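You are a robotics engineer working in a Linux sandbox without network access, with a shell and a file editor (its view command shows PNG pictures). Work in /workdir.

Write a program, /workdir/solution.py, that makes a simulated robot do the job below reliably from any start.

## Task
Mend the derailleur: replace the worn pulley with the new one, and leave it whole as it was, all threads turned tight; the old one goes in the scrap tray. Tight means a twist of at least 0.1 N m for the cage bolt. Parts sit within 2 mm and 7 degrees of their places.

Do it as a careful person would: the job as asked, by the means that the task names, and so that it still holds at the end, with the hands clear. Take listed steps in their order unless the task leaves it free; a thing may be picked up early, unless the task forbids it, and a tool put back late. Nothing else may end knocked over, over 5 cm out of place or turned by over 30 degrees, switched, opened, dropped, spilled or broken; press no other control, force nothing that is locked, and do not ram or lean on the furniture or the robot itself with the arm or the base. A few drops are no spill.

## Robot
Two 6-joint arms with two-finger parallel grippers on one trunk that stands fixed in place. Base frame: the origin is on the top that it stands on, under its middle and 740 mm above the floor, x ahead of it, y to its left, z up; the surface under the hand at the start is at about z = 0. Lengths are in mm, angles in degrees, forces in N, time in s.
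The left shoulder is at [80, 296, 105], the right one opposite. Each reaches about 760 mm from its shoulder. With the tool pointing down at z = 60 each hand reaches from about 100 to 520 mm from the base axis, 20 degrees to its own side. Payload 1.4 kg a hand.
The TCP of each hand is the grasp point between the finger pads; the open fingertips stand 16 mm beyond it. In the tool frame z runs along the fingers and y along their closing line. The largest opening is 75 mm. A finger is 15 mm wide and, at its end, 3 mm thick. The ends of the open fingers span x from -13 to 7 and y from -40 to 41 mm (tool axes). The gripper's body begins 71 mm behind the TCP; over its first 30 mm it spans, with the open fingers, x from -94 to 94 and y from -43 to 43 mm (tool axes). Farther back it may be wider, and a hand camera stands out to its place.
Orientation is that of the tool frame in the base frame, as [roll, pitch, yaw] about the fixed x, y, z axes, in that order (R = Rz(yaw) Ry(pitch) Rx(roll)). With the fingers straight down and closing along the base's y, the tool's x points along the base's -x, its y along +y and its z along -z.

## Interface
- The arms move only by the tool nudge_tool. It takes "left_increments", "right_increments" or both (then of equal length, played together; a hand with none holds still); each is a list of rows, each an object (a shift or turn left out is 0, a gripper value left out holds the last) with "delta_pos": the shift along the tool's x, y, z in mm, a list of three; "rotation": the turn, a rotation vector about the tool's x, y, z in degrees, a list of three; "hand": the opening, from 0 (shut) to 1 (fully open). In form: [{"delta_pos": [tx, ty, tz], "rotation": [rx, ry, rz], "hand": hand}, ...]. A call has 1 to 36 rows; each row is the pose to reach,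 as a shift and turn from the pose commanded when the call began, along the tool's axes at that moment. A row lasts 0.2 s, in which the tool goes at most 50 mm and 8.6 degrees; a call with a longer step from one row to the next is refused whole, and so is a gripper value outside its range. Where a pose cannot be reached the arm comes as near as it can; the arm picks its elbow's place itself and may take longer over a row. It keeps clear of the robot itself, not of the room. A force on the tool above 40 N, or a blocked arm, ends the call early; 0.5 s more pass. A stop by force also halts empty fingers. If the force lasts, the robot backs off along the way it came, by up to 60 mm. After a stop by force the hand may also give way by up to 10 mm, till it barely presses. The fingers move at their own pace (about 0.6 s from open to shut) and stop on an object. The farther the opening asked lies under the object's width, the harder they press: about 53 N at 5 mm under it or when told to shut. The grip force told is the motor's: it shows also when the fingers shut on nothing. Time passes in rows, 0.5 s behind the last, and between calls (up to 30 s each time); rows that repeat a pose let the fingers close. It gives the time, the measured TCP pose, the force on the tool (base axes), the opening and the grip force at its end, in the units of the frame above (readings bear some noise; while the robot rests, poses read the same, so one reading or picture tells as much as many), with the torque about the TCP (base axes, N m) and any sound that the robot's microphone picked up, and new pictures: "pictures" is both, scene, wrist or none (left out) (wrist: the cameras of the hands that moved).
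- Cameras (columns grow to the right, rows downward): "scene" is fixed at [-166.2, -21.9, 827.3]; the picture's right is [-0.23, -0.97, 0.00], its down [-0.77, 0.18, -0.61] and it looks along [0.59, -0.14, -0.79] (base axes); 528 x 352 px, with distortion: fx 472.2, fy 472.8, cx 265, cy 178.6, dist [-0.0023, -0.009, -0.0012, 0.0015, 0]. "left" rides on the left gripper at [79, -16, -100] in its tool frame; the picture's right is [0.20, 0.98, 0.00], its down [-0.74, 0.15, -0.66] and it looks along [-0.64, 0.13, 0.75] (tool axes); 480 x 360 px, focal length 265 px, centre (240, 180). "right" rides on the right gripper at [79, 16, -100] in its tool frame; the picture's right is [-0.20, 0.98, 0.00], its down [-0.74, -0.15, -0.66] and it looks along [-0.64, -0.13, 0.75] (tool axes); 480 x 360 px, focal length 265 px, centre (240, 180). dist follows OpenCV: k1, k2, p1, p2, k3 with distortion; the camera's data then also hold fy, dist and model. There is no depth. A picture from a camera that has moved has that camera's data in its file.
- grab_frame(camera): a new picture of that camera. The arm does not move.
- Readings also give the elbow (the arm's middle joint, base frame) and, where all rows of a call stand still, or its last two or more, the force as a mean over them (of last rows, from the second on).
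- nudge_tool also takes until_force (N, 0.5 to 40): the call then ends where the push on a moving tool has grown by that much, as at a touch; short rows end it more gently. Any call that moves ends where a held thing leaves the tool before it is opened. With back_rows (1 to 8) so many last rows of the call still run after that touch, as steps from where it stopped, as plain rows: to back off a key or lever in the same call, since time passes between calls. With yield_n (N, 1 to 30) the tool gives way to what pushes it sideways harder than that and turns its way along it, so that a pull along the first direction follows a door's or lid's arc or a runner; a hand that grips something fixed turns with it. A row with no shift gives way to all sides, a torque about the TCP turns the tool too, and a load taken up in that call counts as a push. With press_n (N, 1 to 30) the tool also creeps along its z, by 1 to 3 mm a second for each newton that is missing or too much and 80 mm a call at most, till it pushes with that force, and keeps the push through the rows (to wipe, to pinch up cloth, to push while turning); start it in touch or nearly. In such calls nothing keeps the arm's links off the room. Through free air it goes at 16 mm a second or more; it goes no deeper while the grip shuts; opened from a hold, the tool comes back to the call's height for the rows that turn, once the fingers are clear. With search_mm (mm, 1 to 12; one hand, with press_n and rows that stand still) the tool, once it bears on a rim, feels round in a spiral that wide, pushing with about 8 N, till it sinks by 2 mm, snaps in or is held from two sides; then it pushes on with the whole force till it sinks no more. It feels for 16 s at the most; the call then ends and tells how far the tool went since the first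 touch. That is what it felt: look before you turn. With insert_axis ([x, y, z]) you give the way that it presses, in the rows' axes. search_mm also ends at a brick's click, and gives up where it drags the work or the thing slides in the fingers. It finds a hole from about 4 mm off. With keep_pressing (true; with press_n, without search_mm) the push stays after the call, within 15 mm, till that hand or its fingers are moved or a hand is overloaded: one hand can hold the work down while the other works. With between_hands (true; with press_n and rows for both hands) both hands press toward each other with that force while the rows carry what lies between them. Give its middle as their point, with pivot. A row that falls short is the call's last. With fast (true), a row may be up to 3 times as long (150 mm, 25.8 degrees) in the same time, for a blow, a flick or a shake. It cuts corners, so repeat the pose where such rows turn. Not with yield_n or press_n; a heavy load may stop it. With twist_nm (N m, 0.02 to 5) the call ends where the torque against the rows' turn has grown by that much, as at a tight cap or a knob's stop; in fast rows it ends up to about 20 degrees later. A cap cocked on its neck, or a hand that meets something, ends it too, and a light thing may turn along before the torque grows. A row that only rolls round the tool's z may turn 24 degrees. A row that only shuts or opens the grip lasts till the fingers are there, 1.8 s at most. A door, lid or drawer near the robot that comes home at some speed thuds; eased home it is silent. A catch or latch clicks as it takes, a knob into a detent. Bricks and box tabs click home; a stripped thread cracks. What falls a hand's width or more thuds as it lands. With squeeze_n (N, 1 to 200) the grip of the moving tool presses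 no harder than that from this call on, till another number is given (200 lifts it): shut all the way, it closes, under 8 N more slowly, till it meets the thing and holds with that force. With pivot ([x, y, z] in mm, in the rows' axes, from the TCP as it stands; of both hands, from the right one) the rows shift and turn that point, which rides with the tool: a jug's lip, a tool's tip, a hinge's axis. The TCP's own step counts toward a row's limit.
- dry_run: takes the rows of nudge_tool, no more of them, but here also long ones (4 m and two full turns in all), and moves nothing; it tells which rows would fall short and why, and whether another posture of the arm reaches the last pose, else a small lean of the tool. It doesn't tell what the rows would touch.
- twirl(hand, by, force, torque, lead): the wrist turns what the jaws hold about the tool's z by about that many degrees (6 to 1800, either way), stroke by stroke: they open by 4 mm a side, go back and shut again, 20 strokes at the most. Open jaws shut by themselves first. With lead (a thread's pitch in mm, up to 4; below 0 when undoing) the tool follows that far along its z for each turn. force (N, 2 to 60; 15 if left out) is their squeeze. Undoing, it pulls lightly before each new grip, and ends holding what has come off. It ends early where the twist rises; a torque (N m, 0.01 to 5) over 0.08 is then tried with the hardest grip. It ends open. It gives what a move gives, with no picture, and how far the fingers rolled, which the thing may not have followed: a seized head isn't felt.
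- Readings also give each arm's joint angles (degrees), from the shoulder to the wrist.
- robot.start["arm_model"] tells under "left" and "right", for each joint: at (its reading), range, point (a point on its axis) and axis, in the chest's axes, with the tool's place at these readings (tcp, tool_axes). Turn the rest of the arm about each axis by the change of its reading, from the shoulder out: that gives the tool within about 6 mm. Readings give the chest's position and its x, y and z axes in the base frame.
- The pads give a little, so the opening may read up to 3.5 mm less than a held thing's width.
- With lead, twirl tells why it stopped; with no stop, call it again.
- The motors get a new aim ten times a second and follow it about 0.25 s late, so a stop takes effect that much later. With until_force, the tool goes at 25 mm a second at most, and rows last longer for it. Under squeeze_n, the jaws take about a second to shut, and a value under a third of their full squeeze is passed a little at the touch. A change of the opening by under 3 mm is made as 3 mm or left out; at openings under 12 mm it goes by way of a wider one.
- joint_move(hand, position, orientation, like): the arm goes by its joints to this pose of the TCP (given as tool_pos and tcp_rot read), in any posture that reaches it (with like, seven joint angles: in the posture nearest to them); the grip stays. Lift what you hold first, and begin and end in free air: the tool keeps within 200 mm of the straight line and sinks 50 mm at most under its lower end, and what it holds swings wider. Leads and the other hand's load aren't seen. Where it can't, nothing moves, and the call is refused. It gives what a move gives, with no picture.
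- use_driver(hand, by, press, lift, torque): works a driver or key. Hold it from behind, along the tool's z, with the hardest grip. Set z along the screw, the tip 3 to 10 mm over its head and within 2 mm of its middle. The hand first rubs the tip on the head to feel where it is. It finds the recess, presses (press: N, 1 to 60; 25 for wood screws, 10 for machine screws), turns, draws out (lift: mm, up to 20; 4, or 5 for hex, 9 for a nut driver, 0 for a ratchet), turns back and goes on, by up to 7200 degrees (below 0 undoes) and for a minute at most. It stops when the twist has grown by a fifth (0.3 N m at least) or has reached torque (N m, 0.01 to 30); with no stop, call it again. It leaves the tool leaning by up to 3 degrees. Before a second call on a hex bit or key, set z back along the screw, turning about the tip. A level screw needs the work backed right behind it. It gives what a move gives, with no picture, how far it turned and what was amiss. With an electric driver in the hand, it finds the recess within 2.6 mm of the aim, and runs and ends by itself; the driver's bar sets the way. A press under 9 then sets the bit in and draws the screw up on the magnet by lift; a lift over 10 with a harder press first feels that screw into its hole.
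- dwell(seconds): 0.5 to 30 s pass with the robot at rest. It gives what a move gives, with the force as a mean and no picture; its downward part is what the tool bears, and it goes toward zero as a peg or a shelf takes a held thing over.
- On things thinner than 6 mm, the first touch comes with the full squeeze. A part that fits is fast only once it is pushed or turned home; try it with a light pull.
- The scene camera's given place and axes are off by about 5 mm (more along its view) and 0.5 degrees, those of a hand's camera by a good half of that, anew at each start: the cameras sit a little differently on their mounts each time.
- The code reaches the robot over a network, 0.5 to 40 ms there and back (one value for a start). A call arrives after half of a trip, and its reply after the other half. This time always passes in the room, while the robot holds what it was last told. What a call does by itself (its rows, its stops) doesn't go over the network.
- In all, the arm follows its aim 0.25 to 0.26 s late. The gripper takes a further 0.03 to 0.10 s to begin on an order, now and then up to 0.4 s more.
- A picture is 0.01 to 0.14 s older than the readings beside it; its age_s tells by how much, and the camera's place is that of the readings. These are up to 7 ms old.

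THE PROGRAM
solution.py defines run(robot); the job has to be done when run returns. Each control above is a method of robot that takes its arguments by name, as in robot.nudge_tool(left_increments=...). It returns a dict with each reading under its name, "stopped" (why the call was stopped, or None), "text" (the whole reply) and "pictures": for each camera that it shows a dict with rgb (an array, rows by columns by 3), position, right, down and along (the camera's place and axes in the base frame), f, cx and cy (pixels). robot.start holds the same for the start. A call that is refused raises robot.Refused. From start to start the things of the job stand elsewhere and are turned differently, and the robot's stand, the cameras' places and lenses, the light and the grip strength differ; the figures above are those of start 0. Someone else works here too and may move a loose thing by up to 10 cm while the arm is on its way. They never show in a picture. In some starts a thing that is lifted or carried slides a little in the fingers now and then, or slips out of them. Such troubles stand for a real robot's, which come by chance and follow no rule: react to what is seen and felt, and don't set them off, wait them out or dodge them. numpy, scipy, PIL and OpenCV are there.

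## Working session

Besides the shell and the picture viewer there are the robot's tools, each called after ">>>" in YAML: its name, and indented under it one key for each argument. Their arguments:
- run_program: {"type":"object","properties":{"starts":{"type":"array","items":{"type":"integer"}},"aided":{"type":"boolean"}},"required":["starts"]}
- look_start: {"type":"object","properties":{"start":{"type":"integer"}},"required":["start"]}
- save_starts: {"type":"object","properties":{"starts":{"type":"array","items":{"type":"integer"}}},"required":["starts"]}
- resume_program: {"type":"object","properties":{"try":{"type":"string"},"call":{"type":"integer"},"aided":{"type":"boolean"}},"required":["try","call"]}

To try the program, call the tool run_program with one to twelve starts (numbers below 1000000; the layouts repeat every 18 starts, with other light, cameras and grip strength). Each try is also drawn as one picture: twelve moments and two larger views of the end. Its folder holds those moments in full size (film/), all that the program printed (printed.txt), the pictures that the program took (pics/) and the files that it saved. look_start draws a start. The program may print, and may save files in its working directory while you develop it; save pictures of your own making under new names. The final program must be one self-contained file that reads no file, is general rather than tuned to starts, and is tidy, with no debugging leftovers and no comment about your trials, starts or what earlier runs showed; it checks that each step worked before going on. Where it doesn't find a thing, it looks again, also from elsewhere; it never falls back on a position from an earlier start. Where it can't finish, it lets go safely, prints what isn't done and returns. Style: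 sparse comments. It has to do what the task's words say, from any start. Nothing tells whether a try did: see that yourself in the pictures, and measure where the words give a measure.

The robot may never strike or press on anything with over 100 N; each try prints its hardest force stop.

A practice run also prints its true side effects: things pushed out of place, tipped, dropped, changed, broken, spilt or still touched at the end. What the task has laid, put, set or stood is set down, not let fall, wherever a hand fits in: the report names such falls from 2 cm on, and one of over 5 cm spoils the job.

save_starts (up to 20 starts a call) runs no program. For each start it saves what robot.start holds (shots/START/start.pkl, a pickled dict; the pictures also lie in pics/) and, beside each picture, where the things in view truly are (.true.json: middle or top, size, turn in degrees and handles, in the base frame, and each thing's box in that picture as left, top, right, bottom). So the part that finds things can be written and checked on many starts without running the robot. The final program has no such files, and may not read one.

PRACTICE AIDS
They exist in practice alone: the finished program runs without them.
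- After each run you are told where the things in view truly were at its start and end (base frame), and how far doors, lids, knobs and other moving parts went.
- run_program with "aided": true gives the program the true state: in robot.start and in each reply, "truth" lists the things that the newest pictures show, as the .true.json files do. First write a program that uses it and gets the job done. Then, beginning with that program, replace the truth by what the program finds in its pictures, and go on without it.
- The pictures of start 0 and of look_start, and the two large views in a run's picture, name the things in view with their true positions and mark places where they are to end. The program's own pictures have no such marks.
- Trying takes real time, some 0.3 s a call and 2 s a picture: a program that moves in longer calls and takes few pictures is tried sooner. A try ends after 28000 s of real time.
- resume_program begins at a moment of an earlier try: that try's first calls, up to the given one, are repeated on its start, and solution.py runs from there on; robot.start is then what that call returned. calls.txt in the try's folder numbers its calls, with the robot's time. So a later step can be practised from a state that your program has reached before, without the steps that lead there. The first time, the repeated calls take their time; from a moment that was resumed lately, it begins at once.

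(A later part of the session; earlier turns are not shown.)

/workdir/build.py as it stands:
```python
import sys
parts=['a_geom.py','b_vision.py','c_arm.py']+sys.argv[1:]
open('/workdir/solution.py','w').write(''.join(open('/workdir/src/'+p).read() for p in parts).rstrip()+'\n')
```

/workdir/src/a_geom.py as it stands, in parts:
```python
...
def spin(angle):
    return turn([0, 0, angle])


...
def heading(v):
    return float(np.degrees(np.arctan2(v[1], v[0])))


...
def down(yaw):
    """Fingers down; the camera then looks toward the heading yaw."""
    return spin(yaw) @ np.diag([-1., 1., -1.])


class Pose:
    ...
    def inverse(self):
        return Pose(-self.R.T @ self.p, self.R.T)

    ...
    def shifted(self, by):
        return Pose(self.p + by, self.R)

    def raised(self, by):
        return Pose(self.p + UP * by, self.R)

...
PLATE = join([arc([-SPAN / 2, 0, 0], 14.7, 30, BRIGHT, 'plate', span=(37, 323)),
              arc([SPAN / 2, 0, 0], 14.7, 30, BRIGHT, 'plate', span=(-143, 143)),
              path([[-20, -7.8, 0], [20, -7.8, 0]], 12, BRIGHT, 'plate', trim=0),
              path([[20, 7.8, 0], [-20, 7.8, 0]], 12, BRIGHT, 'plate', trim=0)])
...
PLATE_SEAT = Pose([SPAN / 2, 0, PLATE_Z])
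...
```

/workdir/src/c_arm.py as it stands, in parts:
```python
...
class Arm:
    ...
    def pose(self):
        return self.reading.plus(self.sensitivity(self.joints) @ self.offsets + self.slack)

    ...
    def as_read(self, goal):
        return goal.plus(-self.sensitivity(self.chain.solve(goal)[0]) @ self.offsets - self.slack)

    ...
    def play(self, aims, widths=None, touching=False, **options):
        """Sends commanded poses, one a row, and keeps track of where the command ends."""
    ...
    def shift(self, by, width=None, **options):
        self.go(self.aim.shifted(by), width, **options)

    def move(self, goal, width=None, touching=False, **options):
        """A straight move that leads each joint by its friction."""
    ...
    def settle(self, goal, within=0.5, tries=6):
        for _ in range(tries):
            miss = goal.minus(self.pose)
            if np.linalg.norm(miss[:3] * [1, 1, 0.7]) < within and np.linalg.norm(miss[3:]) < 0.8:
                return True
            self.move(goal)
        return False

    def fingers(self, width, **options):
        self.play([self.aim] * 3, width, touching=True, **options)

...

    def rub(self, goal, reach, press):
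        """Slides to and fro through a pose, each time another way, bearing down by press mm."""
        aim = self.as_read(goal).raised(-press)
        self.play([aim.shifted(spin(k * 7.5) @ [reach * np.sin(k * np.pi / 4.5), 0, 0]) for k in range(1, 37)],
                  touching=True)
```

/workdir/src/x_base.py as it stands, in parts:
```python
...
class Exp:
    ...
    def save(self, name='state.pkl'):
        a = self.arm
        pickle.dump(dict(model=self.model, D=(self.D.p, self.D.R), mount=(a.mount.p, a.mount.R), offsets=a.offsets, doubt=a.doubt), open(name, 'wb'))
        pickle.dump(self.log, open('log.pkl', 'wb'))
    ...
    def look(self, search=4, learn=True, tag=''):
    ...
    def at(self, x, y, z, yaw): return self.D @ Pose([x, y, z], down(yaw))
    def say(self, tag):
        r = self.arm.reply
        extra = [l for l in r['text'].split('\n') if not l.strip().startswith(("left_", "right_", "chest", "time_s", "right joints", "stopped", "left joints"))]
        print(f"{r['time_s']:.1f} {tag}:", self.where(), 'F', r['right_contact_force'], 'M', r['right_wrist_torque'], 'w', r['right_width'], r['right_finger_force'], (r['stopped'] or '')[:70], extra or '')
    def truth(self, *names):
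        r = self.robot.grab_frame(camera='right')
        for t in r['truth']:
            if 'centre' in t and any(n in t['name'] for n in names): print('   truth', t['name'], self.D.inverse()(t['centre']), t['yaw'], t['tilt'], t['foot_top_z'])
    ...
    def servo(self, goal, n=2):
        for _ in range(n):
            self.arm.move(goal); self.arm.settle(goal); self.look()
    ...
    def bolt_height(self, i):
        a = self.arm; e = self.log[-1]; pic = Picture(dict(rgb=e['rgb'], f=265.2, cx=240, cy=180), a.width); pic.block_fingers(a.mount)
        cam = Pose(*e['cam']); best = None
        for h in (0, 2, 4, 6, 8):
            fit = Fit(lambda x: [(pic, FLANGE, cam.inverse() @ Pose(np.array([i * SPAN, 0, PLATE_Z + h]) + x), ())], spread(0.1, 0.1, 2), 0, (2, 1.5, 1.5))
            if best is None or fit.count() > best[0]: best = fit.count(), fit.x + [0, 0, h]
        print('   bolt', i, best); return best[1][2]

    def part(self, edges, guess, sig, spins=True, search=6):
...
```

```bash
cd /workdir; cut -c1-150 runs/014_start1/printed.txt | head -50; tail -1 runs/014_start1/calls.txt
```

```text
  look 0 held: n 62 share 0.86 corr [ 0.15  0.03 -0.12  0.07 -0.04 -0.04] sd [0.07 0.1  0.26] at [72.37  0.84 87.95  0.77 -0.62 60.19]
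   truth new pulley [70.71  1.41 86.  ] 99.0 2 [80.0, 92.0]
   part 43 0.96 [72.42  0.7  80.21] axis [-0.56 -0.25] yaw 127.7 sd [0.21 0.05 0.26 0.29 0.32 0.14]
held [ 0.23 -0.09  7.74]
  look 1 : n 61 share 0.86 corr [-0.09  0.87 -0.17 -0.04  0.    0.09] sd [0.08 0.11 0.27] at [72.72  0.51 86.38  0.46 -0.05 60.32]
     off (1.2, 0) pulley at [73.09 -0.38 72.45] [2.3 0.5 3.1]
     rubbed [73.17  0.03 72.34] [0.  0.  0.5]
     rubbed [73.13 -0.09 72.34] [1.2 0.3 2. ]
     rubbed [72.78  0.11 72.34] [0.3 0.2 1.4]
     pushed [73.67 -0.3  72.2 ] [ 1.9 -0.6 10.2]
   truth new pulley [72.12  0.   79.  ] 99.0 2 [72.0, 85.0]
800.5 out: [73.21  1.06 88.83  0.7  -0.06 60.13] F [-0.9, 0.2, 0.0] M [0.03, 0.01, 0.0] w 22.4 35.4  
  look 2 : n 60 share 0.83 corr [ 0.11 -0.38 -0.22 -0.01  0.05 -0.  ] sd [0.07 0.1  0.27] at [72.07  0.87 86.31  0.44 -0.01 60.13]
     off (0, 1.2) pulley at [71.81  0.2  72.37] [ 2.4 -0.3  0.8]
     rubbed [72.26  0.57 70.59] [0.5 0.1 0.1]
     pushed [72.54 -0.1  61.19] [ 0.8 -1.1  4.2]
   truth new pulley [70.71  1.41 68.  ] 99.0 1 [62.0, 73.0]
823.2 out: [73.06  1.08 87.02  0.35 -0.42 60.23] F [-0.1, 0.7, 0.0] M [0.0, 0.0, -0.02] w 22.4 35.1  
  look 3 : n 63 share 0.88 corr [ 0.1   0.25  0.12  0.   -0.04 -0.01] sd [0.08 0.11 0.28] at [70.25  0.12 87.21  0.61  0.11 60.12]
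     off (-1.5, 0) pulley at [70.83 -0.06 72.59] [1.8 0.  3.4]
     rubbed [71.95 -0.36 69.5 ] [ 0.4  0.2 -1.3]
     pushed [71.59  0.52 61.69] [ 2.5 -1.3  3.2]
   truth new pulley [70.    0.71 68.  ] 99.0 1 [62.0, 74.0]
846.8 out: [70.21  0.15 87.03  0.2  -0.1  60.23] F [-0.3, 0.1, -2.0] M [0.02, -0.03, 0.03] w 22.1 35.5  
  look 4 : n 62 share 0.86 corr [-0.28  0.69 -0.4   0.    0.04  0.15] sd [0.08 0.11 0.27] at [71.74 -0.86 86.14  0.35 -0.18 60.38]
     off (0, -1.5) pulley at [71.72 -0.95 72.09] [-0.3  0.1  2.2]
     rubbed [71.74 -0.11 71.18] [ 0.8 -0.8  0.3]
     rubbed [72.49 -0.04 70.48] [ 1.9 -0.3  0.1]
     pushed [71.52 -0.22 61.38] [-1.   0.3 -0.3]
   truth new pulley [70.71  0.   68.  ] 99.0 2 [61.0, 74.0]
874.4 out: [71.84 -0.96 88.97  0.49  0.19 60.14] F [-0.2, 0.6, -0.6] M [0.01, -0.01, -0.02] w 22.1 35.4  
  look 5 : n 61 share 0.84 corr [ 0.11  0.91  0.02 -0.04 -0.09  0.13] sd [0.07 0.11 0.27] at [75.13  0.28 88.11  0.62 -0.31 60.17]
     off (2.5, 0) pulley at [73.56 -0.71 72.37] [-1.  -0.4  0.6]
     rubbed [73.33 -0.17 72.55] [0.4 0.1 0.8]
     rubbed [73.74 -0.57 72.45] [0. 0. 2.]
     rubbed [73.63 -0.56 72.45] [ 0.1  0.3 -0.6]
     pushed [73.26 -0.23 72.25] [-0.1  0.3  8.5]
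   truth new pulley [72.12  0.   79.  ] 98.0 2 [72.0, 85.0]
910.6 out: [74.64  1.01 89.07  0.72  0.16 60.25] F [-0.6, -0.3, -0.5] M [0.04, 0.04, -0.02] w 22.1 35.5  
  look 6 : n 61 share 0.84 corr [-0.37  0.44 -0.26  0.03  0.04  0.1 ] sd [0.08 0.1  0.28] at [70.75  3.04 87.62  0.77 -0.07 60.25]
     off (-2, 2) pulley at [70.11  1.15 72.3 ] [1.1 0.1 2.8]
     rubbed [70.88  0.54 72.31] [1.1 0.1 2.5]
     rubbed [71.08  0.83 69.81] [-0.6 -0.5  0. ]
     pushed [70.53  0.84 61.21] [ 3.4 -0.2  3.5]
   truth new pulley [70.    0.71 68.  ] 98.0 1 [62.0, 74.0]
940.2 out: [71.79  0.86 87.67  0.   -0.22 60.16] F [-0.9, -0.4, -0.4] M [-0.03, -0.06, 0.02] w 22.1 34.9  
  look 7 : n 56 share 0.78 corr [ 0.21 -0.21 -0.08  0.06  0.04 -0.1 ] sd [0.08 0.11 0.28] at [72.48  0.12 86.18  0.44 -0.05 60.06]
     off (0, 0) pulley at [71.53  0.39 68.94] [0.9 0.  0.5]
     rubbed [72.12  0.78 66.44] [0.4 0.5 0.7]
     pushed [72.12  0.77 61.45] [0.3 0.  2.6]
672 967.1 s grab_frame
```

```bash
cd /workdir; python3 - <<'E'
s=open('/workdir/src/c_arm.py').read()
i=s.index('    def rub(')
s=s[:i]+'''    def rub(self, goal, reach, press):
        """Slides to and fro through a pose, first toward it and then other ways, bearing down by press mm."""
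        aim, first = self.as_read(goal).raised(-press), heading(goal.p - self.pose.p)
        self.play([aim.shifted(spin(first + 60 * (k // 12)) @ [reach * np.sin((k + 1) * np.pi / 6), 0, 0])
                   for k in range(36)], touching=True)

'''
open('/workdir/src/c_arm.py','w').write(s)
E
cat > src/x11.py <<'E'

def run(robot):
    X = Exp(robot, '/workdir/runs/014_start1/end.pkl'); a = X.arm
    X.present['bolt1'] = X.present['bolt0'] = X.present['plate'] = X.present['worn'] = False; X.present['new'] = True
    X.look(tag='plate'); P = X.part(PLATE, X.D @ Pose([-41.5, -75, 3]), ([2] * 3, [1, 1, 2]), False)
    g = Pose([*P.p[:2], 5], down(heading(P.R[:, 0])))
    a.move(g.raised(12)); a.settle(g.raised(12)); a.move(g, pace=4); a.settle(g, 0.4); X.say('down')
    a.fingers(0, squeeze_n=40); X.say('grip'); X.truth('plate', 'bolt')
    held = a.pose.inverse() @ Pose([*P.p[:2], 3], spin(heading(P.R[:, 0])))
    a.shift([0, 0, 20], pace=2, touching=True); X.truth('plate', 'bolt')
    X.load = held(PLATE.points)
    a.move(X.at(-41, -75, 105, 0), pace=12); a.move(X.at(36, 0, 105, 0), pace=12)
    for off in ((0, 0), (1, 0), (0, 1), (-1, -1), (0, 0)):
        X.look(tag='held'); P = X.part(PLATE, a.pose @ held, ([1] * 3, [0.5, 1.5, 0.5]), False, 3); held = a.pose.inverse() @ P; print('held', held.p)
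        goal = X.D @ PLATE_SEAT @ held.inverse()
        g = goal.shifted(X.D.R @ [*off, 0])
        X.servo(g.raised(11), 1); a.settle(g.raised(11), 0.4); X.truth('plate', 'bolt')
        a.move(g.raised(4.5), pace=1.5); a.settle(g.raised(4.5), 0.4)
        print('     off', off, 'plate at', (X.D.inverse() @ a.pose @ held).p, a.force); X.truth('plate', 'bolt')
        a.move(g.raised(-3), pace=1, touching=True)
        print('     down', (X.D.inverse() @ a.pose @ held).p, a.force); X.look(tag='down'); X.truth('plate', 'bolt')
        for k in range(3):
            h = (a.pose.p - goal.p)[2]
            if h < 1: break
            a.rub(goal.raised(h), 3, 2.5)
            print('     rubbed', (X.D.inverse() @ a.pose @ held).p, a.force); X.truth('plate', 'bolt')
        a.fingers(14); X.truth('plate', 'bolt')
        X.load = None; X.present['plate'] = True
        a.shift([0, 0, 20]); a.move(X.at(36, 0, 100, 90)); X.look(tag='side'); X.bolt_height(0); X.bolt_height(1); X.truth('plate', 'bolt')
        X.save('on%d.pkl' % len(X.log))
        a.move(X.at(36, 0, 100, 0)); g = X.at(36, 0, 78, 0); X.servo(g.raised(12), 1); a.move(g); a.settle(g)
        a.fingers(0, squeeze_n=40); held = a.pose.inverse() @ X.D @ PLATE_SEAT
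        a.shift([0, 0, 25], pace=2, touching=True); X.load = held(PLATE.points); X.present['plate'] = False
    X.save('end.pkl')
E
python3 build.py x_base.py x11.py
```

```text
(no output)
```

>>> resume_program:
  try: "runs/014_start1"
  call: 672
  aided: true

```text
start 1: the program ran to its end; ended at 1149 s after 209 calls; force stops 0; side effects: mech plate is still touched; picture: runs/015_start1/film.png
truly, at the start (base frame, mm): guide pulley middle [341.0, -203.0, 67.0], turned -45.0 degrees; new pulley middle [360.0, -281.0, 5.0], turned -11.0 degrees; cage plate middle [366.0, -228.0, 80.0], turned -45.0 degrees; cage bolt middle [341.0, -202.0, 75.0], turned -45.0 degrees; cage bolt middle [392.0, -253.0, 75.0], turned -45.0 degrees; worn pulley middle [392.0, -254.0, 67.0], turned -45.0 degrees; scrap tray top [225.0, -30.0, 4.0], turned -45.0 degrees; derailleur parts board middle [564.0, -419.0, 26.0], turned -66.0 degrees; hex driver middle [629.0, -467.0, 84.0], turned -66.0 degrees; scrap tray middle [225.0, -30.0, 13.0], turned -45.0 degrees; derailleur leaflet middle [567.0, 33.0, 133.0], turned -36.0 degrees
truly, at the end (base frame, mm): guide pulley middle [341.0, -203.0, 67.0], turned -45.0 degrees; new pulley middle [392.0, -252.0, 67.0], turned 98.0 degrees; cage plate middle [367.0, -227.0, 103.0], turned -45.0 degrees; cage bolt middle [341.0, -202.0, 97.0], turned 62.0 degrees; worn pulley middle [224.0, -29.0, 9.0], turned 65.0 degrees; scrap tray top [225.0, -30.0, 4.0], turned -45.0 degrees; scrap tray middle [225.0, -30.0, 13.0], turned -45.0 degrees; derailleur parts board middle [564.0, -419.0, 26.0], turned -66.0 degrees; derailleur leaflet middle [567.0, 33.0, 133.0], turned -36.0 degrees; hex driver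 middle [629.0, -467.0, 84.0], turned -66.0 degrees
   truth cage bolt [-0.71  0.71 79.  ] 63.0 0 [73.0, 86.0]
   truth cage plate [35.36  0.   80.  ] -45.0 1 [73.0, 87.0]
   truth cage bolt [-0.71  0.71 79.  ] 63.0 0 [73.0, 86.0]
   truth cage bolt [71.42  0.71 79.  ] 66.0 0 [73.0, 86.0]
  look 19 side: n 74 share 0.76 corr [ 0.27 -0.38  0.52 -0.19 -0.14 -0.06] sd [0.09 0.08 0.16] at [ 36.13  -0.76 100.99  -0.23  -0.08  90.05]
   bolt 0 (20, array([0.01, 0.02, 5.08]))
   bolt 1 (21, array([ 0.01, -0.  ,  5.72]))
   truth cage plate [35.36  0.   80.  ] -45.0 0 [73.0, 87.0]
   truth cage bolt [-0.71  0.71 79.  ] 63.0 0 [73.0, 86.0]
   truth cage bolt [71.42  0.71 79.  ] 66.0 0 [73.0, 86.0]
  look 20 : n 64 share 0.61 corr [ 0.07  0.09  0.22 -0.12 -0.02 -0.05] sd [0.05 0.08 0.2 ] at [36.19  0.39 90.51 -0.08 -0.12 -0.04]
  look 21 held: n 41 share 0.69 corr [ 0.25 -0.25 -0.14 -0.08 -0.02 -0.01] sd [0.08 0.11 0.27] at [ 35.27  -0.84 101.38  -0.25  -0.    -0.01]
   part 22 0.92 [ 34.74  -0.77 100.03] axis [0.43 0.49] yaw 0.4 sd [0.14 0.19 0.64 0.48 0.96 0.26]
held [0.53 0.08 1.35]
  look 22 : n 43 share 0.70 corr [ 0.36 -0.06 -0.15  0.03  0.08 -0.06] sd [0.06 0.09 0.26] at [36.39  0.05 88.15  0.13 -0.37 -0.56]
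   truth cage plate [35.36  0.   91.  ] -45.0 1 [84.0, 99.0]
   truth cage bolt [ 0.    1.41 86.  ] 62.0 1 [79.0, 92.0]
     off (0, 0) plate at [36.04 -0.24 80.9 ] [-0.1  0.7 -0.5]
   truth cage plate [35.36  0.   85.  ] -45.0 1 [77.0, 93.0]
   truth cage bolt [-0.71  0.71 79.  ] 62.0 0 [73.0, 86.0]
     down [35.33  0.46 76.19] [ 1.6 -0.2  4. ]
  look 23 down: n 47 share 0.75 corr [ 0.15 -0.49  0.07 -0.   -0.07 -0.09] sd [0.06 0.08 0.21] at [36.   -0.08 77.76  0.5  -0.62 -0.39]
   truth cage plate [34.65  0.71 81.  ] -45.0 1 [73.0, 89.0]
   truth cage bolt [-0.71  0.71 79.  ] 62.0 0 [73.0, 86.0]
   truth cage plate [34.65  0.71 80.  ] -45.0 0 [73.0, 87.0]
   truth cage bolt [-0.71  0.71 79.  ] 62.0 0 [73.0, 86.0]
   truth cage bolt [71.42  0.71 79.  ] 65.0 0 [73.0, 86.0]
  look 24 side: n 72 share 0.73 corr [ 0.04 -0.47  0.53 -0.12 -0.07 -0.05] sd [0.08 0.07 0.16] at [ 36.91   0.09 100.     0.05  -0.43  89.95]
   bolt 0 (22, array([-0.01,  0.01,  4.94]))
   bolt 1 (22, array([ 0.03, -0.02,  5.59]))
   truth cage plate [34.65  0.71 80.  ] -45.0 0 [73.0, 87.0]
   truth cage bolt [-0.71  0.71 79.  ] 62.0 0 [73.0, 86.0]
   truth cage bolt [71.42  0.71 79.  ] 65.0 0 [73.0, 86.0]
  look 25 : n 61 share 0.64 corr [ 0.24  0.88  0.22 -0.11 -0.03  0.11] sd [0.04 0.08 0.21] at [36.39  0.71 89.77 -0.07 -0.03  0.01]
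```

```bash
cd /workdir; cut -c1-150 runs/015_start1/printed.txt | grep -v "^  look"; tail -1 runs/015_start1/calls.txt
```

```text
   part 41 0.91 [-41.27 -75.24   3.14] axis [ 0.15 -0.09] yaw 0.2 sd [0.11 0.18 0.51 0.55 0.6  0.13]
975.7 down: [-41.52 -75.33   4.84  -0.13   0.13   0.14] F [0.1, 0.6, -0.7] M [-0.01, 0.01, -0.01] w 14.4 0.0  
977.2 grip: [-41.68 -75.36   4.54  -0.23   0.24   0.24] F [-0.7, 0.4, 0.4] M [-0.03, 0.0, 0.02] w 3.8 52.6  
   truth cage plate [-42.43 -73.54   7.  ] -45.0 0 [0.0, 14.0]
   truth cage bolt [-77.78 -73.54   7.  ] 63.0 0 [0.0, 13.0]
   truth cage plate [-41.72 -74.25  25.  ] -45.0 0 [18.0, 32.0]
   truth cage bolt [-77.07 -74.25  20.  ] 63.0 0 [13.0, 26.0]
   part 23 0.96 [ 37.19   1.51 101.98] axis [0.14 0.16] yaw 0.2 sd [0.14 0.18 0.62 0.47 0.88 0.25]
held [-0.27 -0.05  1.84]
   truth cage plate [35.36  0.   92.  ] -45.0 1 [84.0, 99.0]
   truth cage bolt [-0.71  0.71 86.  ] 62.0 1 [80.0, 93.0]
     off (0, 0) plate at [36.81 -0.11 80.43] [ 1.5  0.9 -1.2]
   truth cage plate [34.65  0.71 85.  ] -45.0 0 [78.0, 92.0]
   truth cage bolt [-0.71  0.71 79.  ] 62.0 0 [73.0, 86.0]
     down [35.85  0.47 75.83] [1.  0.1 0.4]
   truth cage plate [34.65  0.71 81.  ] -45.0 1 [73.0, 88.0]
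   truth cage bolt [-0.71  0.71 79.  ] 62.0 0 [73.0, 86.0]
   truth cage plate [34.65  0.71 80.  ] -45.0 0 [73.0, 87.0]
   truth cage bolt [-0.71  0.71 79.  ] 62.0 0 [73.0, 86.0]
   truth cage bolt [71.42  0.71 79.  ] 66.0 0 [73.0, 86.0]
   bolt 0 (24, array([0.03, 0.02, 4.61]))
   bolt 1 (22, array([ 0.18, -0.13,  5.04]))
   truth cage plate [34.65  0.71 80.  ] -45.0 0 [73.0, 87.0]
   truth cage bolt [-0.71  0.71 79.  ] 62.0 0 [73.0, 86.0]
   truth cage bolt [71.42  0.71 79.  ] 66.0 0 [73.0, 86.0]
   part 24 0.96 [35.43 -0.25 98.69] axis [0.73 0.61] yaw 0.4 sd [0.14 0.18 0.64 0.48 0.97 0.25]
held [ 0.66 -0.05  3.3 ]
   truth cage plate [36.06  0.71 91.  ] -45.0 1 [84.0, 99.0]
   truth cage bolt [ 0.  0. 85.] 62.0 1 [79.0, 92.0]
     off (1, 0) plate at [37.34 -0.3  80.06] [ 1.6  0.4 -0.4]
   truth cage plate [36.77 -0.   85.  ] -45.0 1 [77.0, 92.0]
   truth cage bolt [-0.71  0.71 79.  ] 62.0 0 [73.0, 86.0]
     down [37.21  0.91 78.83] [ 0.7 -0.3  3.9]
   truth cage plate [37.48  0.71 84.  ] -45.0 2 [75.0, 92.0]
   truth cage bolt [-0.71  0.71 79.  ] 62.0 0 [73.0, 86.0]
     rubbed [35.89  0.17 76.18] [ 0.3  0.3 -0.7]
   truth cage plate [34.65  0.71 81.  ] -45.0 1 [73.0, 88.0]
   truth cage bolt [-0.71  0.71 79.  ] 62.0 0 [73.0, 86.0]
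   truth cage plate [35.36  1.41 80.  ] -45.0 0 [73.0, 87.0]
   truth cage bolt [-0.71  0.71 79.  ] 62.0 0 [73.0, 86.0]
   truth cage bolt [71.42  0.71 79.  ] 65.0 0 [73.0, 86.0]
   bolt 0 (24, array([0.06, 0.03, 4.43]))
   bolt 1 (22, array([ 0.18, -0.11,  4.44]))
   truth cage plate [35.36  1.41 80.  ] -45.0 0 [73.0, 87.0]
   truth cage bolt [-0.71  0.71 79.  ] 62.0 0 [73.0, 86.0]
   truth cage bolt [71.42  0.71 79.  ] 65.0 0 [73.0, 86.0]
   part 20 0.83 [35.75  0.41 97.96] axis [0.51 0.79] yaw 0.4 sd [0.15 0.21 0.67 0.48 0.98 0.27]
held [0.39 0.08 2.6 ]
   truth cage plate [35.36  1.41 91.  ] -45.0 1 [84.0, 99.0]
   truth cage bolt [-0.71  0.71 85.  ] 62.0 1 [79.0, 92.0]
     off (0, 1) plate at [35.97  0.71 79.89] [-0.5  0.1 -0.8]
   truth cage plate [35.36  1.41 84.  ] -45.0 1 [76.0, 92.0]
   truth cage bolt [-0.71  0.71 79.  ] 61.0 0 [73.0, 86.0]
     down [35.47  0.47 76.39] [ 1.2 -0.8  4.6]
   truth cage plate [34.65  0.71 81.  ] -45.0 1 [73.0, 89.0]
   truth cage bolt [-0.71  0.71 79.  ] 61.0 0 [73.0, 86.0]
   truth cage plate [34.65  0.71 80.  ] -45.0 0 [73.0, 87.0]
   truth cage bolt [-0.71  0.71 79.  ] 61.0 0 [73.0, 86.0]
   truth cage bolt [71.42  0.71 79.  ] 65.0 0 [73.0, 86.0]
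   bolt 0 (24, array([0.03, 0.02, 4.74]))
   bolt 1 (22, array([ 0.14, -0.1 ,  5.09]))
   truth cage plate [34.65  0.71 80.  ] -45.0 0 [73.0, 87.0]
   truth cage bolt [-0.71  0.71 79.  ] 61.0 0 [73.0, 86.0]
   truth cage bolt [71.42  0.71 79.  ] 65.0 0 [73.0, 86.0]
   part 20 0.83 [ 35.53   0.5  101.  ] axis [0.65 0.64] yaw 0.4 sd [0.14 0.19 0.66 0.48 0.98 0.26]
held [0.44 0.08 1.11]
   truth cage plate [33.94  0.   91.  ] -45.0 1 [84.0, 99.0]
   truth cage bolt [-1.41  0.   86.  ] 61.0 1 [79.0, 92.0]
     off (-1, -1) plate at [34.88 -1.07 80.31] [ 0.2  0.5 -0.6]
   truth cage plate [34.65 -0.71 84.  ] -45.0 1 [77.0, 92.0]
   truth cage bolt [-0.71  0.71 79.  ] 63.0 0 [73.0, 86.0]
     down [35.71 -0.37 76.6 ] [1.8 0.2 3. ]
   truth cage plate [35.36  0.   81.  ] -45.0 1 [73.0, 89.0]
   truth cage bolt [-0.71  0.71 79.  ] 63.0 0 [73.0, 86.0]
   truth cage plate [35.36  0.   80.  ] -45.0 1 [73.0, 87.0]
   truth cage bolt [-0.71  0.71 79.  ] 63.0 0 [73.0, 86.0]
   truth cage bolt [71.42  0.71 79.  ] 66.0 0 [73.0, 86.0]
   bolt 0 (20, array([0.01, 0.02, 5.08]))
   bolt 1 (21, array([ 0.01, -0.  ,  5.72]))
   truth cage plate [35.36  0.   80.  ] -45.0 0 [73.0, 87.0]
   truth cage bolt [-0.71  0.71 79.  ] 63.0 0 [73.0, 86.0]
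   truth cage bolt [71.42  0.71 79.  ] 66.0 0 [73.0, 86.0]
   part 22 0.92 [ 34.74  -0.77 100.03] axis [0.43 0.49] yaw 0.4 sd [0.14 0.19 0.64 0.48 0.96 0.26]
held [0.53 0.08 1.35]
   truth cage plate [35.36  0.   91.  ] -45.0 1 [84.0, 99.0]
   truth cage bolt [ 0.    1.41 86.  ] 62.0 1 [79.0, 92.0]
     off (0, 0) plate at [36.04 -0.24 80.9 ] [-0.1  0.7 -0.5]
   truth cage plate [35.36  0.   85.  ] -45.0 1 [77.0, 93.0]
   truth cage bolt [-0.71  0.71 79.  ] 62.0 0 [73.0, 86.0]
     down [35.33  0.46 76.19] [ 1.6 -0.2  4. ]
   truth cage plate [34.65  0.71 81.  ] -45.0 1 [73.0, 89.0]
   truth cage bolt [-0.71  0.71 79.  ] 62.0 0 [73.0, 86.0]
   truth cage plate [34.65  0.71 80.  ] -45.0 0 [73.0, 87.0]
   truth cage bolt [-0.71  0.71 79.  ] 62.0 0 [73.0, 86.0]
   truth cage bolt [71.42  0.71 79.  ] 65.0 0 [73.0, 86.0]
   bolt 0 (22, array([-0.01,  0.01,  4.94]))
   bolt 1 (22, array([ 0.03, -0.02,  5.59]))
   truth cage plate [34.65  0.71 80.  ] -45.0 0 [73.0, 87.0]
   truth cage bolt [-0.71  0.71 79.  ] 62.0 0 [73.0, 86.0]
   truth cage bolt [71.42  0.71 79.  ] 65.0 0 [73.0, 86.0]
881 1149.2 s nudge_tool
```

```bash
cd /workdir; ls; ls runs; wc -l src/*.py; cat src/a_geom.py
```

```text
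build.py
dev.py
edges.py
mont.py
pics
runs
shots
solution.py
src
start0
tmp
002_start1
003_start0
004_start1
004_start3
005_start1
006_start1
007_start1
007_start8
008_start1
009_start1
010_start1
011_start1
012_start1
013_start1
014_start1
015_start1
  206 src/a_geom.py
  161 src/b_vision.py
  191 src/c_arm.py
   13 src/x1.py
   32 src/x10.py
   34 src/x11.py
   17 src/x2.py
   24 src/x3.py
   29 src/x4.py
   19 src/x5.py
   23 src/x6.py
   20 src/x7.py
   27 src/x8.py
   28 src/x9.py
   88 src/x_base.py
  912 total
"""Replaces a derailleur's worn pulley with the right hand, guided by its hand camera."""
import cv2
import numpy as np
from scipy.spatial.transform import Rotation

UP = np.array([0., 0., 1.])
TIP = 16.0
OPEN = 75.0
CAMERA_POS = np.array([79., 16., -100.])
CAMERA_ROT = Rotation.from_matrix(np.array(
    [[-0.2021, 0.9794, 0.0], [-0.7383, -0.1524, -0.657], [-0.6434, -0.1328, 0.7539]]).T).as_matrix()


class Trouble(Exception):
    pass


def turn(vector):
    return Rotation.from_rotvec(vector, degrees=True).as_matrix()


def turn_vector(matrix):
    return Rotation.from_matrix(matrix).as_rotvec(degrees=True)


def spin(angle):
    return turn([0, 0, angle])


def unit(v):
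    return np.asarray(v, float) / (np.linalg.norm(v) + 1e-12)


def heading(v):
    return float(np.degrees(np.arctan2(v[1], v[0])))


def wrap(angle, period=360.0):
    return (angle + period / 2) % period - period / 2


def down(yaw):
    """Fingers down; the camera then looks toward the heading yaw."""
    return spin(yaw) @ np.diag([-1., 1., -1.])


class Pose:
    def __init__(self, p=(0, 0, 0), R=np.eye(3)):
        self.p, self.R = np.array(p, float), np.array(R, float)

    def __matmul__(self, other):
        return Pose(self.p + self.R @ other.p, self.R @ other.R)

    def __call__(self, points):
        return np.asarray(points, float) @ self.R.T + self.p

    def inverse(self):
        return Pose(-self.R.T @ self.p, self.R.T)

    def plus(self, step):
        """Shifted by step[:3] and turned on the spot by step[3:6], both in the outer axes."""
        return Pose(self.p + step[:3], turn(step[3:6]) @ self.R)

    def minus(self, other):
        return np.r_[self.p - other.p, turn_vector(self.R @ other.R.T)]

    def shifted(self, by):
        return Pose(self.p + by, self.R)

    def raised(self, by):
        return Pose(self.p + UP * by, self.R)

    def at_height(self, z):
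        return Pose([self.p[0], self.p[1], z], self.R)

    @property
    def tilt(self):
        return float(np.degrees(np.arccos(min(1.0, abs(self.R[2, 2])))))


def line(a, b, n):
    return [a.plus(b.minus(a) * k / n) for k in range(1, n + 1)]


# ---------------------------------------------------------------- outlines

BRIGHT, DARK = np.full(3, 1 / 3), np.full(3, -1 / 3)
STEEL_ON_BLUE = np.array([0.6, 0.3, 0.0])
BLUE_ON_TABLE = np.array([-0.8, 0.0, 0.4])
RED = np.array([0.6, -0.3, -0.3])


class Edges:
    """Points on outlines that run anticlockwise, with tangents and the colour step from outside to inside.
    A walled point is the top of a side wall, and only counts where that wall is turned away."""

    def __init__(self, points, tangents, step, name, walled=True):
        n = len(points)
        self.points, self.tangents = np.asarray(points, float), np.asarray(tangents, float)
        self.step = np.broadcast_to(step, (n, 3))
        self.name = np.broadcast_to(np.asarray(name, object), n)
        self.walled = np.broadcast_to(walled, n)

    def fields(self):
        return self.points, self.tangents, self.step, self.name, self.walled

    def __add__(self, other):
        return Edges(*(np.concatenate(pair) for pair in zip(self.fields(), other.fields())))

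    def __getitem__(self, which):
        return Edges(*(field[which] for field in self.fields()))

    def placed(self, pose):
        return Edges(pose(self.points), self.tangents @ pose.R.T, self.step, self.name, self.walled)


def join(parts):
    parts = list(parts)
    return sum(parts[1:], parts[0])


def path(corners, counts, step, name, walled=True, trim=0.1):
    corners = np.asarray(corners, float)
    points, tangents = [], []
    for a, b, n in zip(corners[:-1], corners[1:], np.broadcast_to(counts, len(corners) - 1)):
        for k in range(n):
            points.append(a + (b - a) * (trim + (1 - 2 * trim) * (k + 0.5) / n))
            tangents.append(unit(b - a))
    return Edges(points, tangents, step, name, walled)


def arc(centre, radius, n, step, name, walled=True, span=(0, 360)):
    a = np.radians(span[0] + (span[1] - span[0]) * (np.arange(n) + 0.5) / n)
    return Edges(np.c_[np.cos(a), np.sin(a), 0 * a] * radius + centre,
                 np.c_[-np.sin(a), np.cos(a), 0 * a], step, name, walled)


def hexagon(centre, flat, n, step, name):
    a = np.radians(30 + 60 * np.arange(7))
    return path(np.c_[np.cos(a), np.sin(a), 0 * a] * flat / 0.866 + centre, n, step, name, trim=0.15)


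def teeth(z, tip, tip_half, root_half, step, name):
    tooth = path([[20, -root_half, z], [tip, -tip_half, z], [tip, tip_half, z], [20, root_half, z]],
                 [2, 1, 2], step, name, trim=0.15)
    return join(tooth.placed(Pose(R=spin(k * TOOTH))) for k in range(11))


# The derailleur's frame: origin on the table under the guide pulley, x toward the other pulley.
TOOTH = 360 / 11
SPAN = 72.0
PULLEY_Z, PLATE_Z, HEAD_Z, RIB_Z = 62.0, 76.0, 81.0, 87.0
STAND = join([hexagon([x, y, 10.2], 4.4, 2, STEEL_ON_BLUE, 'screw') for x in (-38, 59.7) for y in (28.3, 91.2)]
             + [hexagon([18, 78, 47.35], 6.4, 3, BRIGHT, 'knuckle'),
                path([[-49, 16.9, 6.6], [71.2, 16.9, 6.6], [71.2, 102.2, 6.6], [-49, 102.2, 6.6], [-49, 16.9, 6.6]],
                     14, BLUE_ON_TABLE, 'base', trim=0.03)])
STAND_COVER = [(64, (0, 0), (0, 0), 26), (60, (0, 0), (SPAN, 0), 11), (58, (-17, 14), (-17, 14), 16),
               (45, (-17, 14), (18, 78), 15), (32, (-17, 14), (18, 78), 16), (20, (18, 78), (18, 78), 13),
               (38, (18, 78), (46, 88), 5)]
# Pulleys have their origin at the foot of the bore, the plate at the middle of its top face.
GUIDE = teeth(6.68, 26.05, 1.78, 2.7, BRIGHT, 'guide')
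WORN = teeth(6.5, 24.78, 0.78, 1.54, DARK, 'worn')
NEW = teeth(6.65, 26.0, 1.66, 2.6, RED, 'new') + arc([0, 0, 10.65], 9.04, 20, -RED, 'ring', walled=False)
PLATE = join([arc([-SPAN / 2, 0, 0], 14.7, 30, BRIGHT, 'plate', span=(37, 323)),
              arc([SPAN / 2, 0, 0], 14.7, 30, BRIGHT, 'plate', span=(-143, 143)),
              path([[-20, -7.8, 0], [20, -7.8, 0]], 12, BRIGHT, 'plate', trim=0),
              path([[20, 7.8, 0], [-20, 7.8, 0]], 12, BRIGHT, 'plate', trim=0)])
INNER = join([arc([SPAN, 0, 62], 12.7, 24, DARK, 'inner', span=(-135, 135)),
              path([[29, -7.8, 62], [60, -7.8, 62]], 8, DARK, 'inner', trim=0),
              path([[60, 7.8, 62], [29, 7.8, 62]], 8, DARK, 'inner', trim=0)])
PLATE_COVER = [(-1, (-36, 0), (-36, 0), 16), (-1, (36, 0), (36, 0), 16), (-1, (-36, 0), (36, 0), 9)] + [
    (z, (-11, 0), (11, 0), 3.5) for z in (4, 8, 11)]
PLATE_SEAT = Pose([SPAN / 2, 0, PLATE_Z])
FLANGE = arc([0, 0, 0.6], 6.67, 24, DARK, 'flange', walled=False)
# The finger on the tool's +y side, shut: far root, far tip, near tip, outer tip, knee, shoulder.
FINGER = np.array([[-51.1, 1.87, -37.4], [-6.6, 0, 15.2], [5.45, 0.2, 15.95], [6.14, 2.64, 16.1],
                   [6.2, 7.45, -11.3], [6.4, 23.6, -50.3]])


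def covered(points, eye, cover):
    """Which points lie behind level capsules, each given as height, two ends and radius."""
    hidden = np.zeros(len(points), bool)
    for z, a, b, radius in cover:
        t = (z - points[:, 2]) / (eye[2] - points[:, 2])
        crossing = points[:, :2] + t[:, None] * (eye[:2] - points[:, :2]) - a
        d = np.subtract(b, a)
        along = np.clip(crossing @ d / (d @ d + 1e-9), 0, 1)
        hidden |= (t > 1e-3) & (np.linalg.norm(crossing - along[:, None] * d, axis=1) < radius)
    return hidden


def moved_cover(cover, pose):
    return [(pose([*a, z])[2], pose([*a, z])[:2], pose([*b, z])[:2], r) for z, a, b, r in cover]


def finger_edges(width):
    parts = []
    for side in (-1, 1):
        corners = (FINGER + [0, width / 2, 0]) * [1, side, 1]
        corners[0] = corners[1] + 0.7 * (corners[0] - corners[1])
        far = int(width > (15 if side < 0 else 50))
        part = path(corners, [40 * far, 6 * far, 2 * (width > 8), 14, 24], DARK, 'finger', False, 0.08)
        part.tangents = part.tangents * -side
        parts.append(part)
    return join(parts)
```

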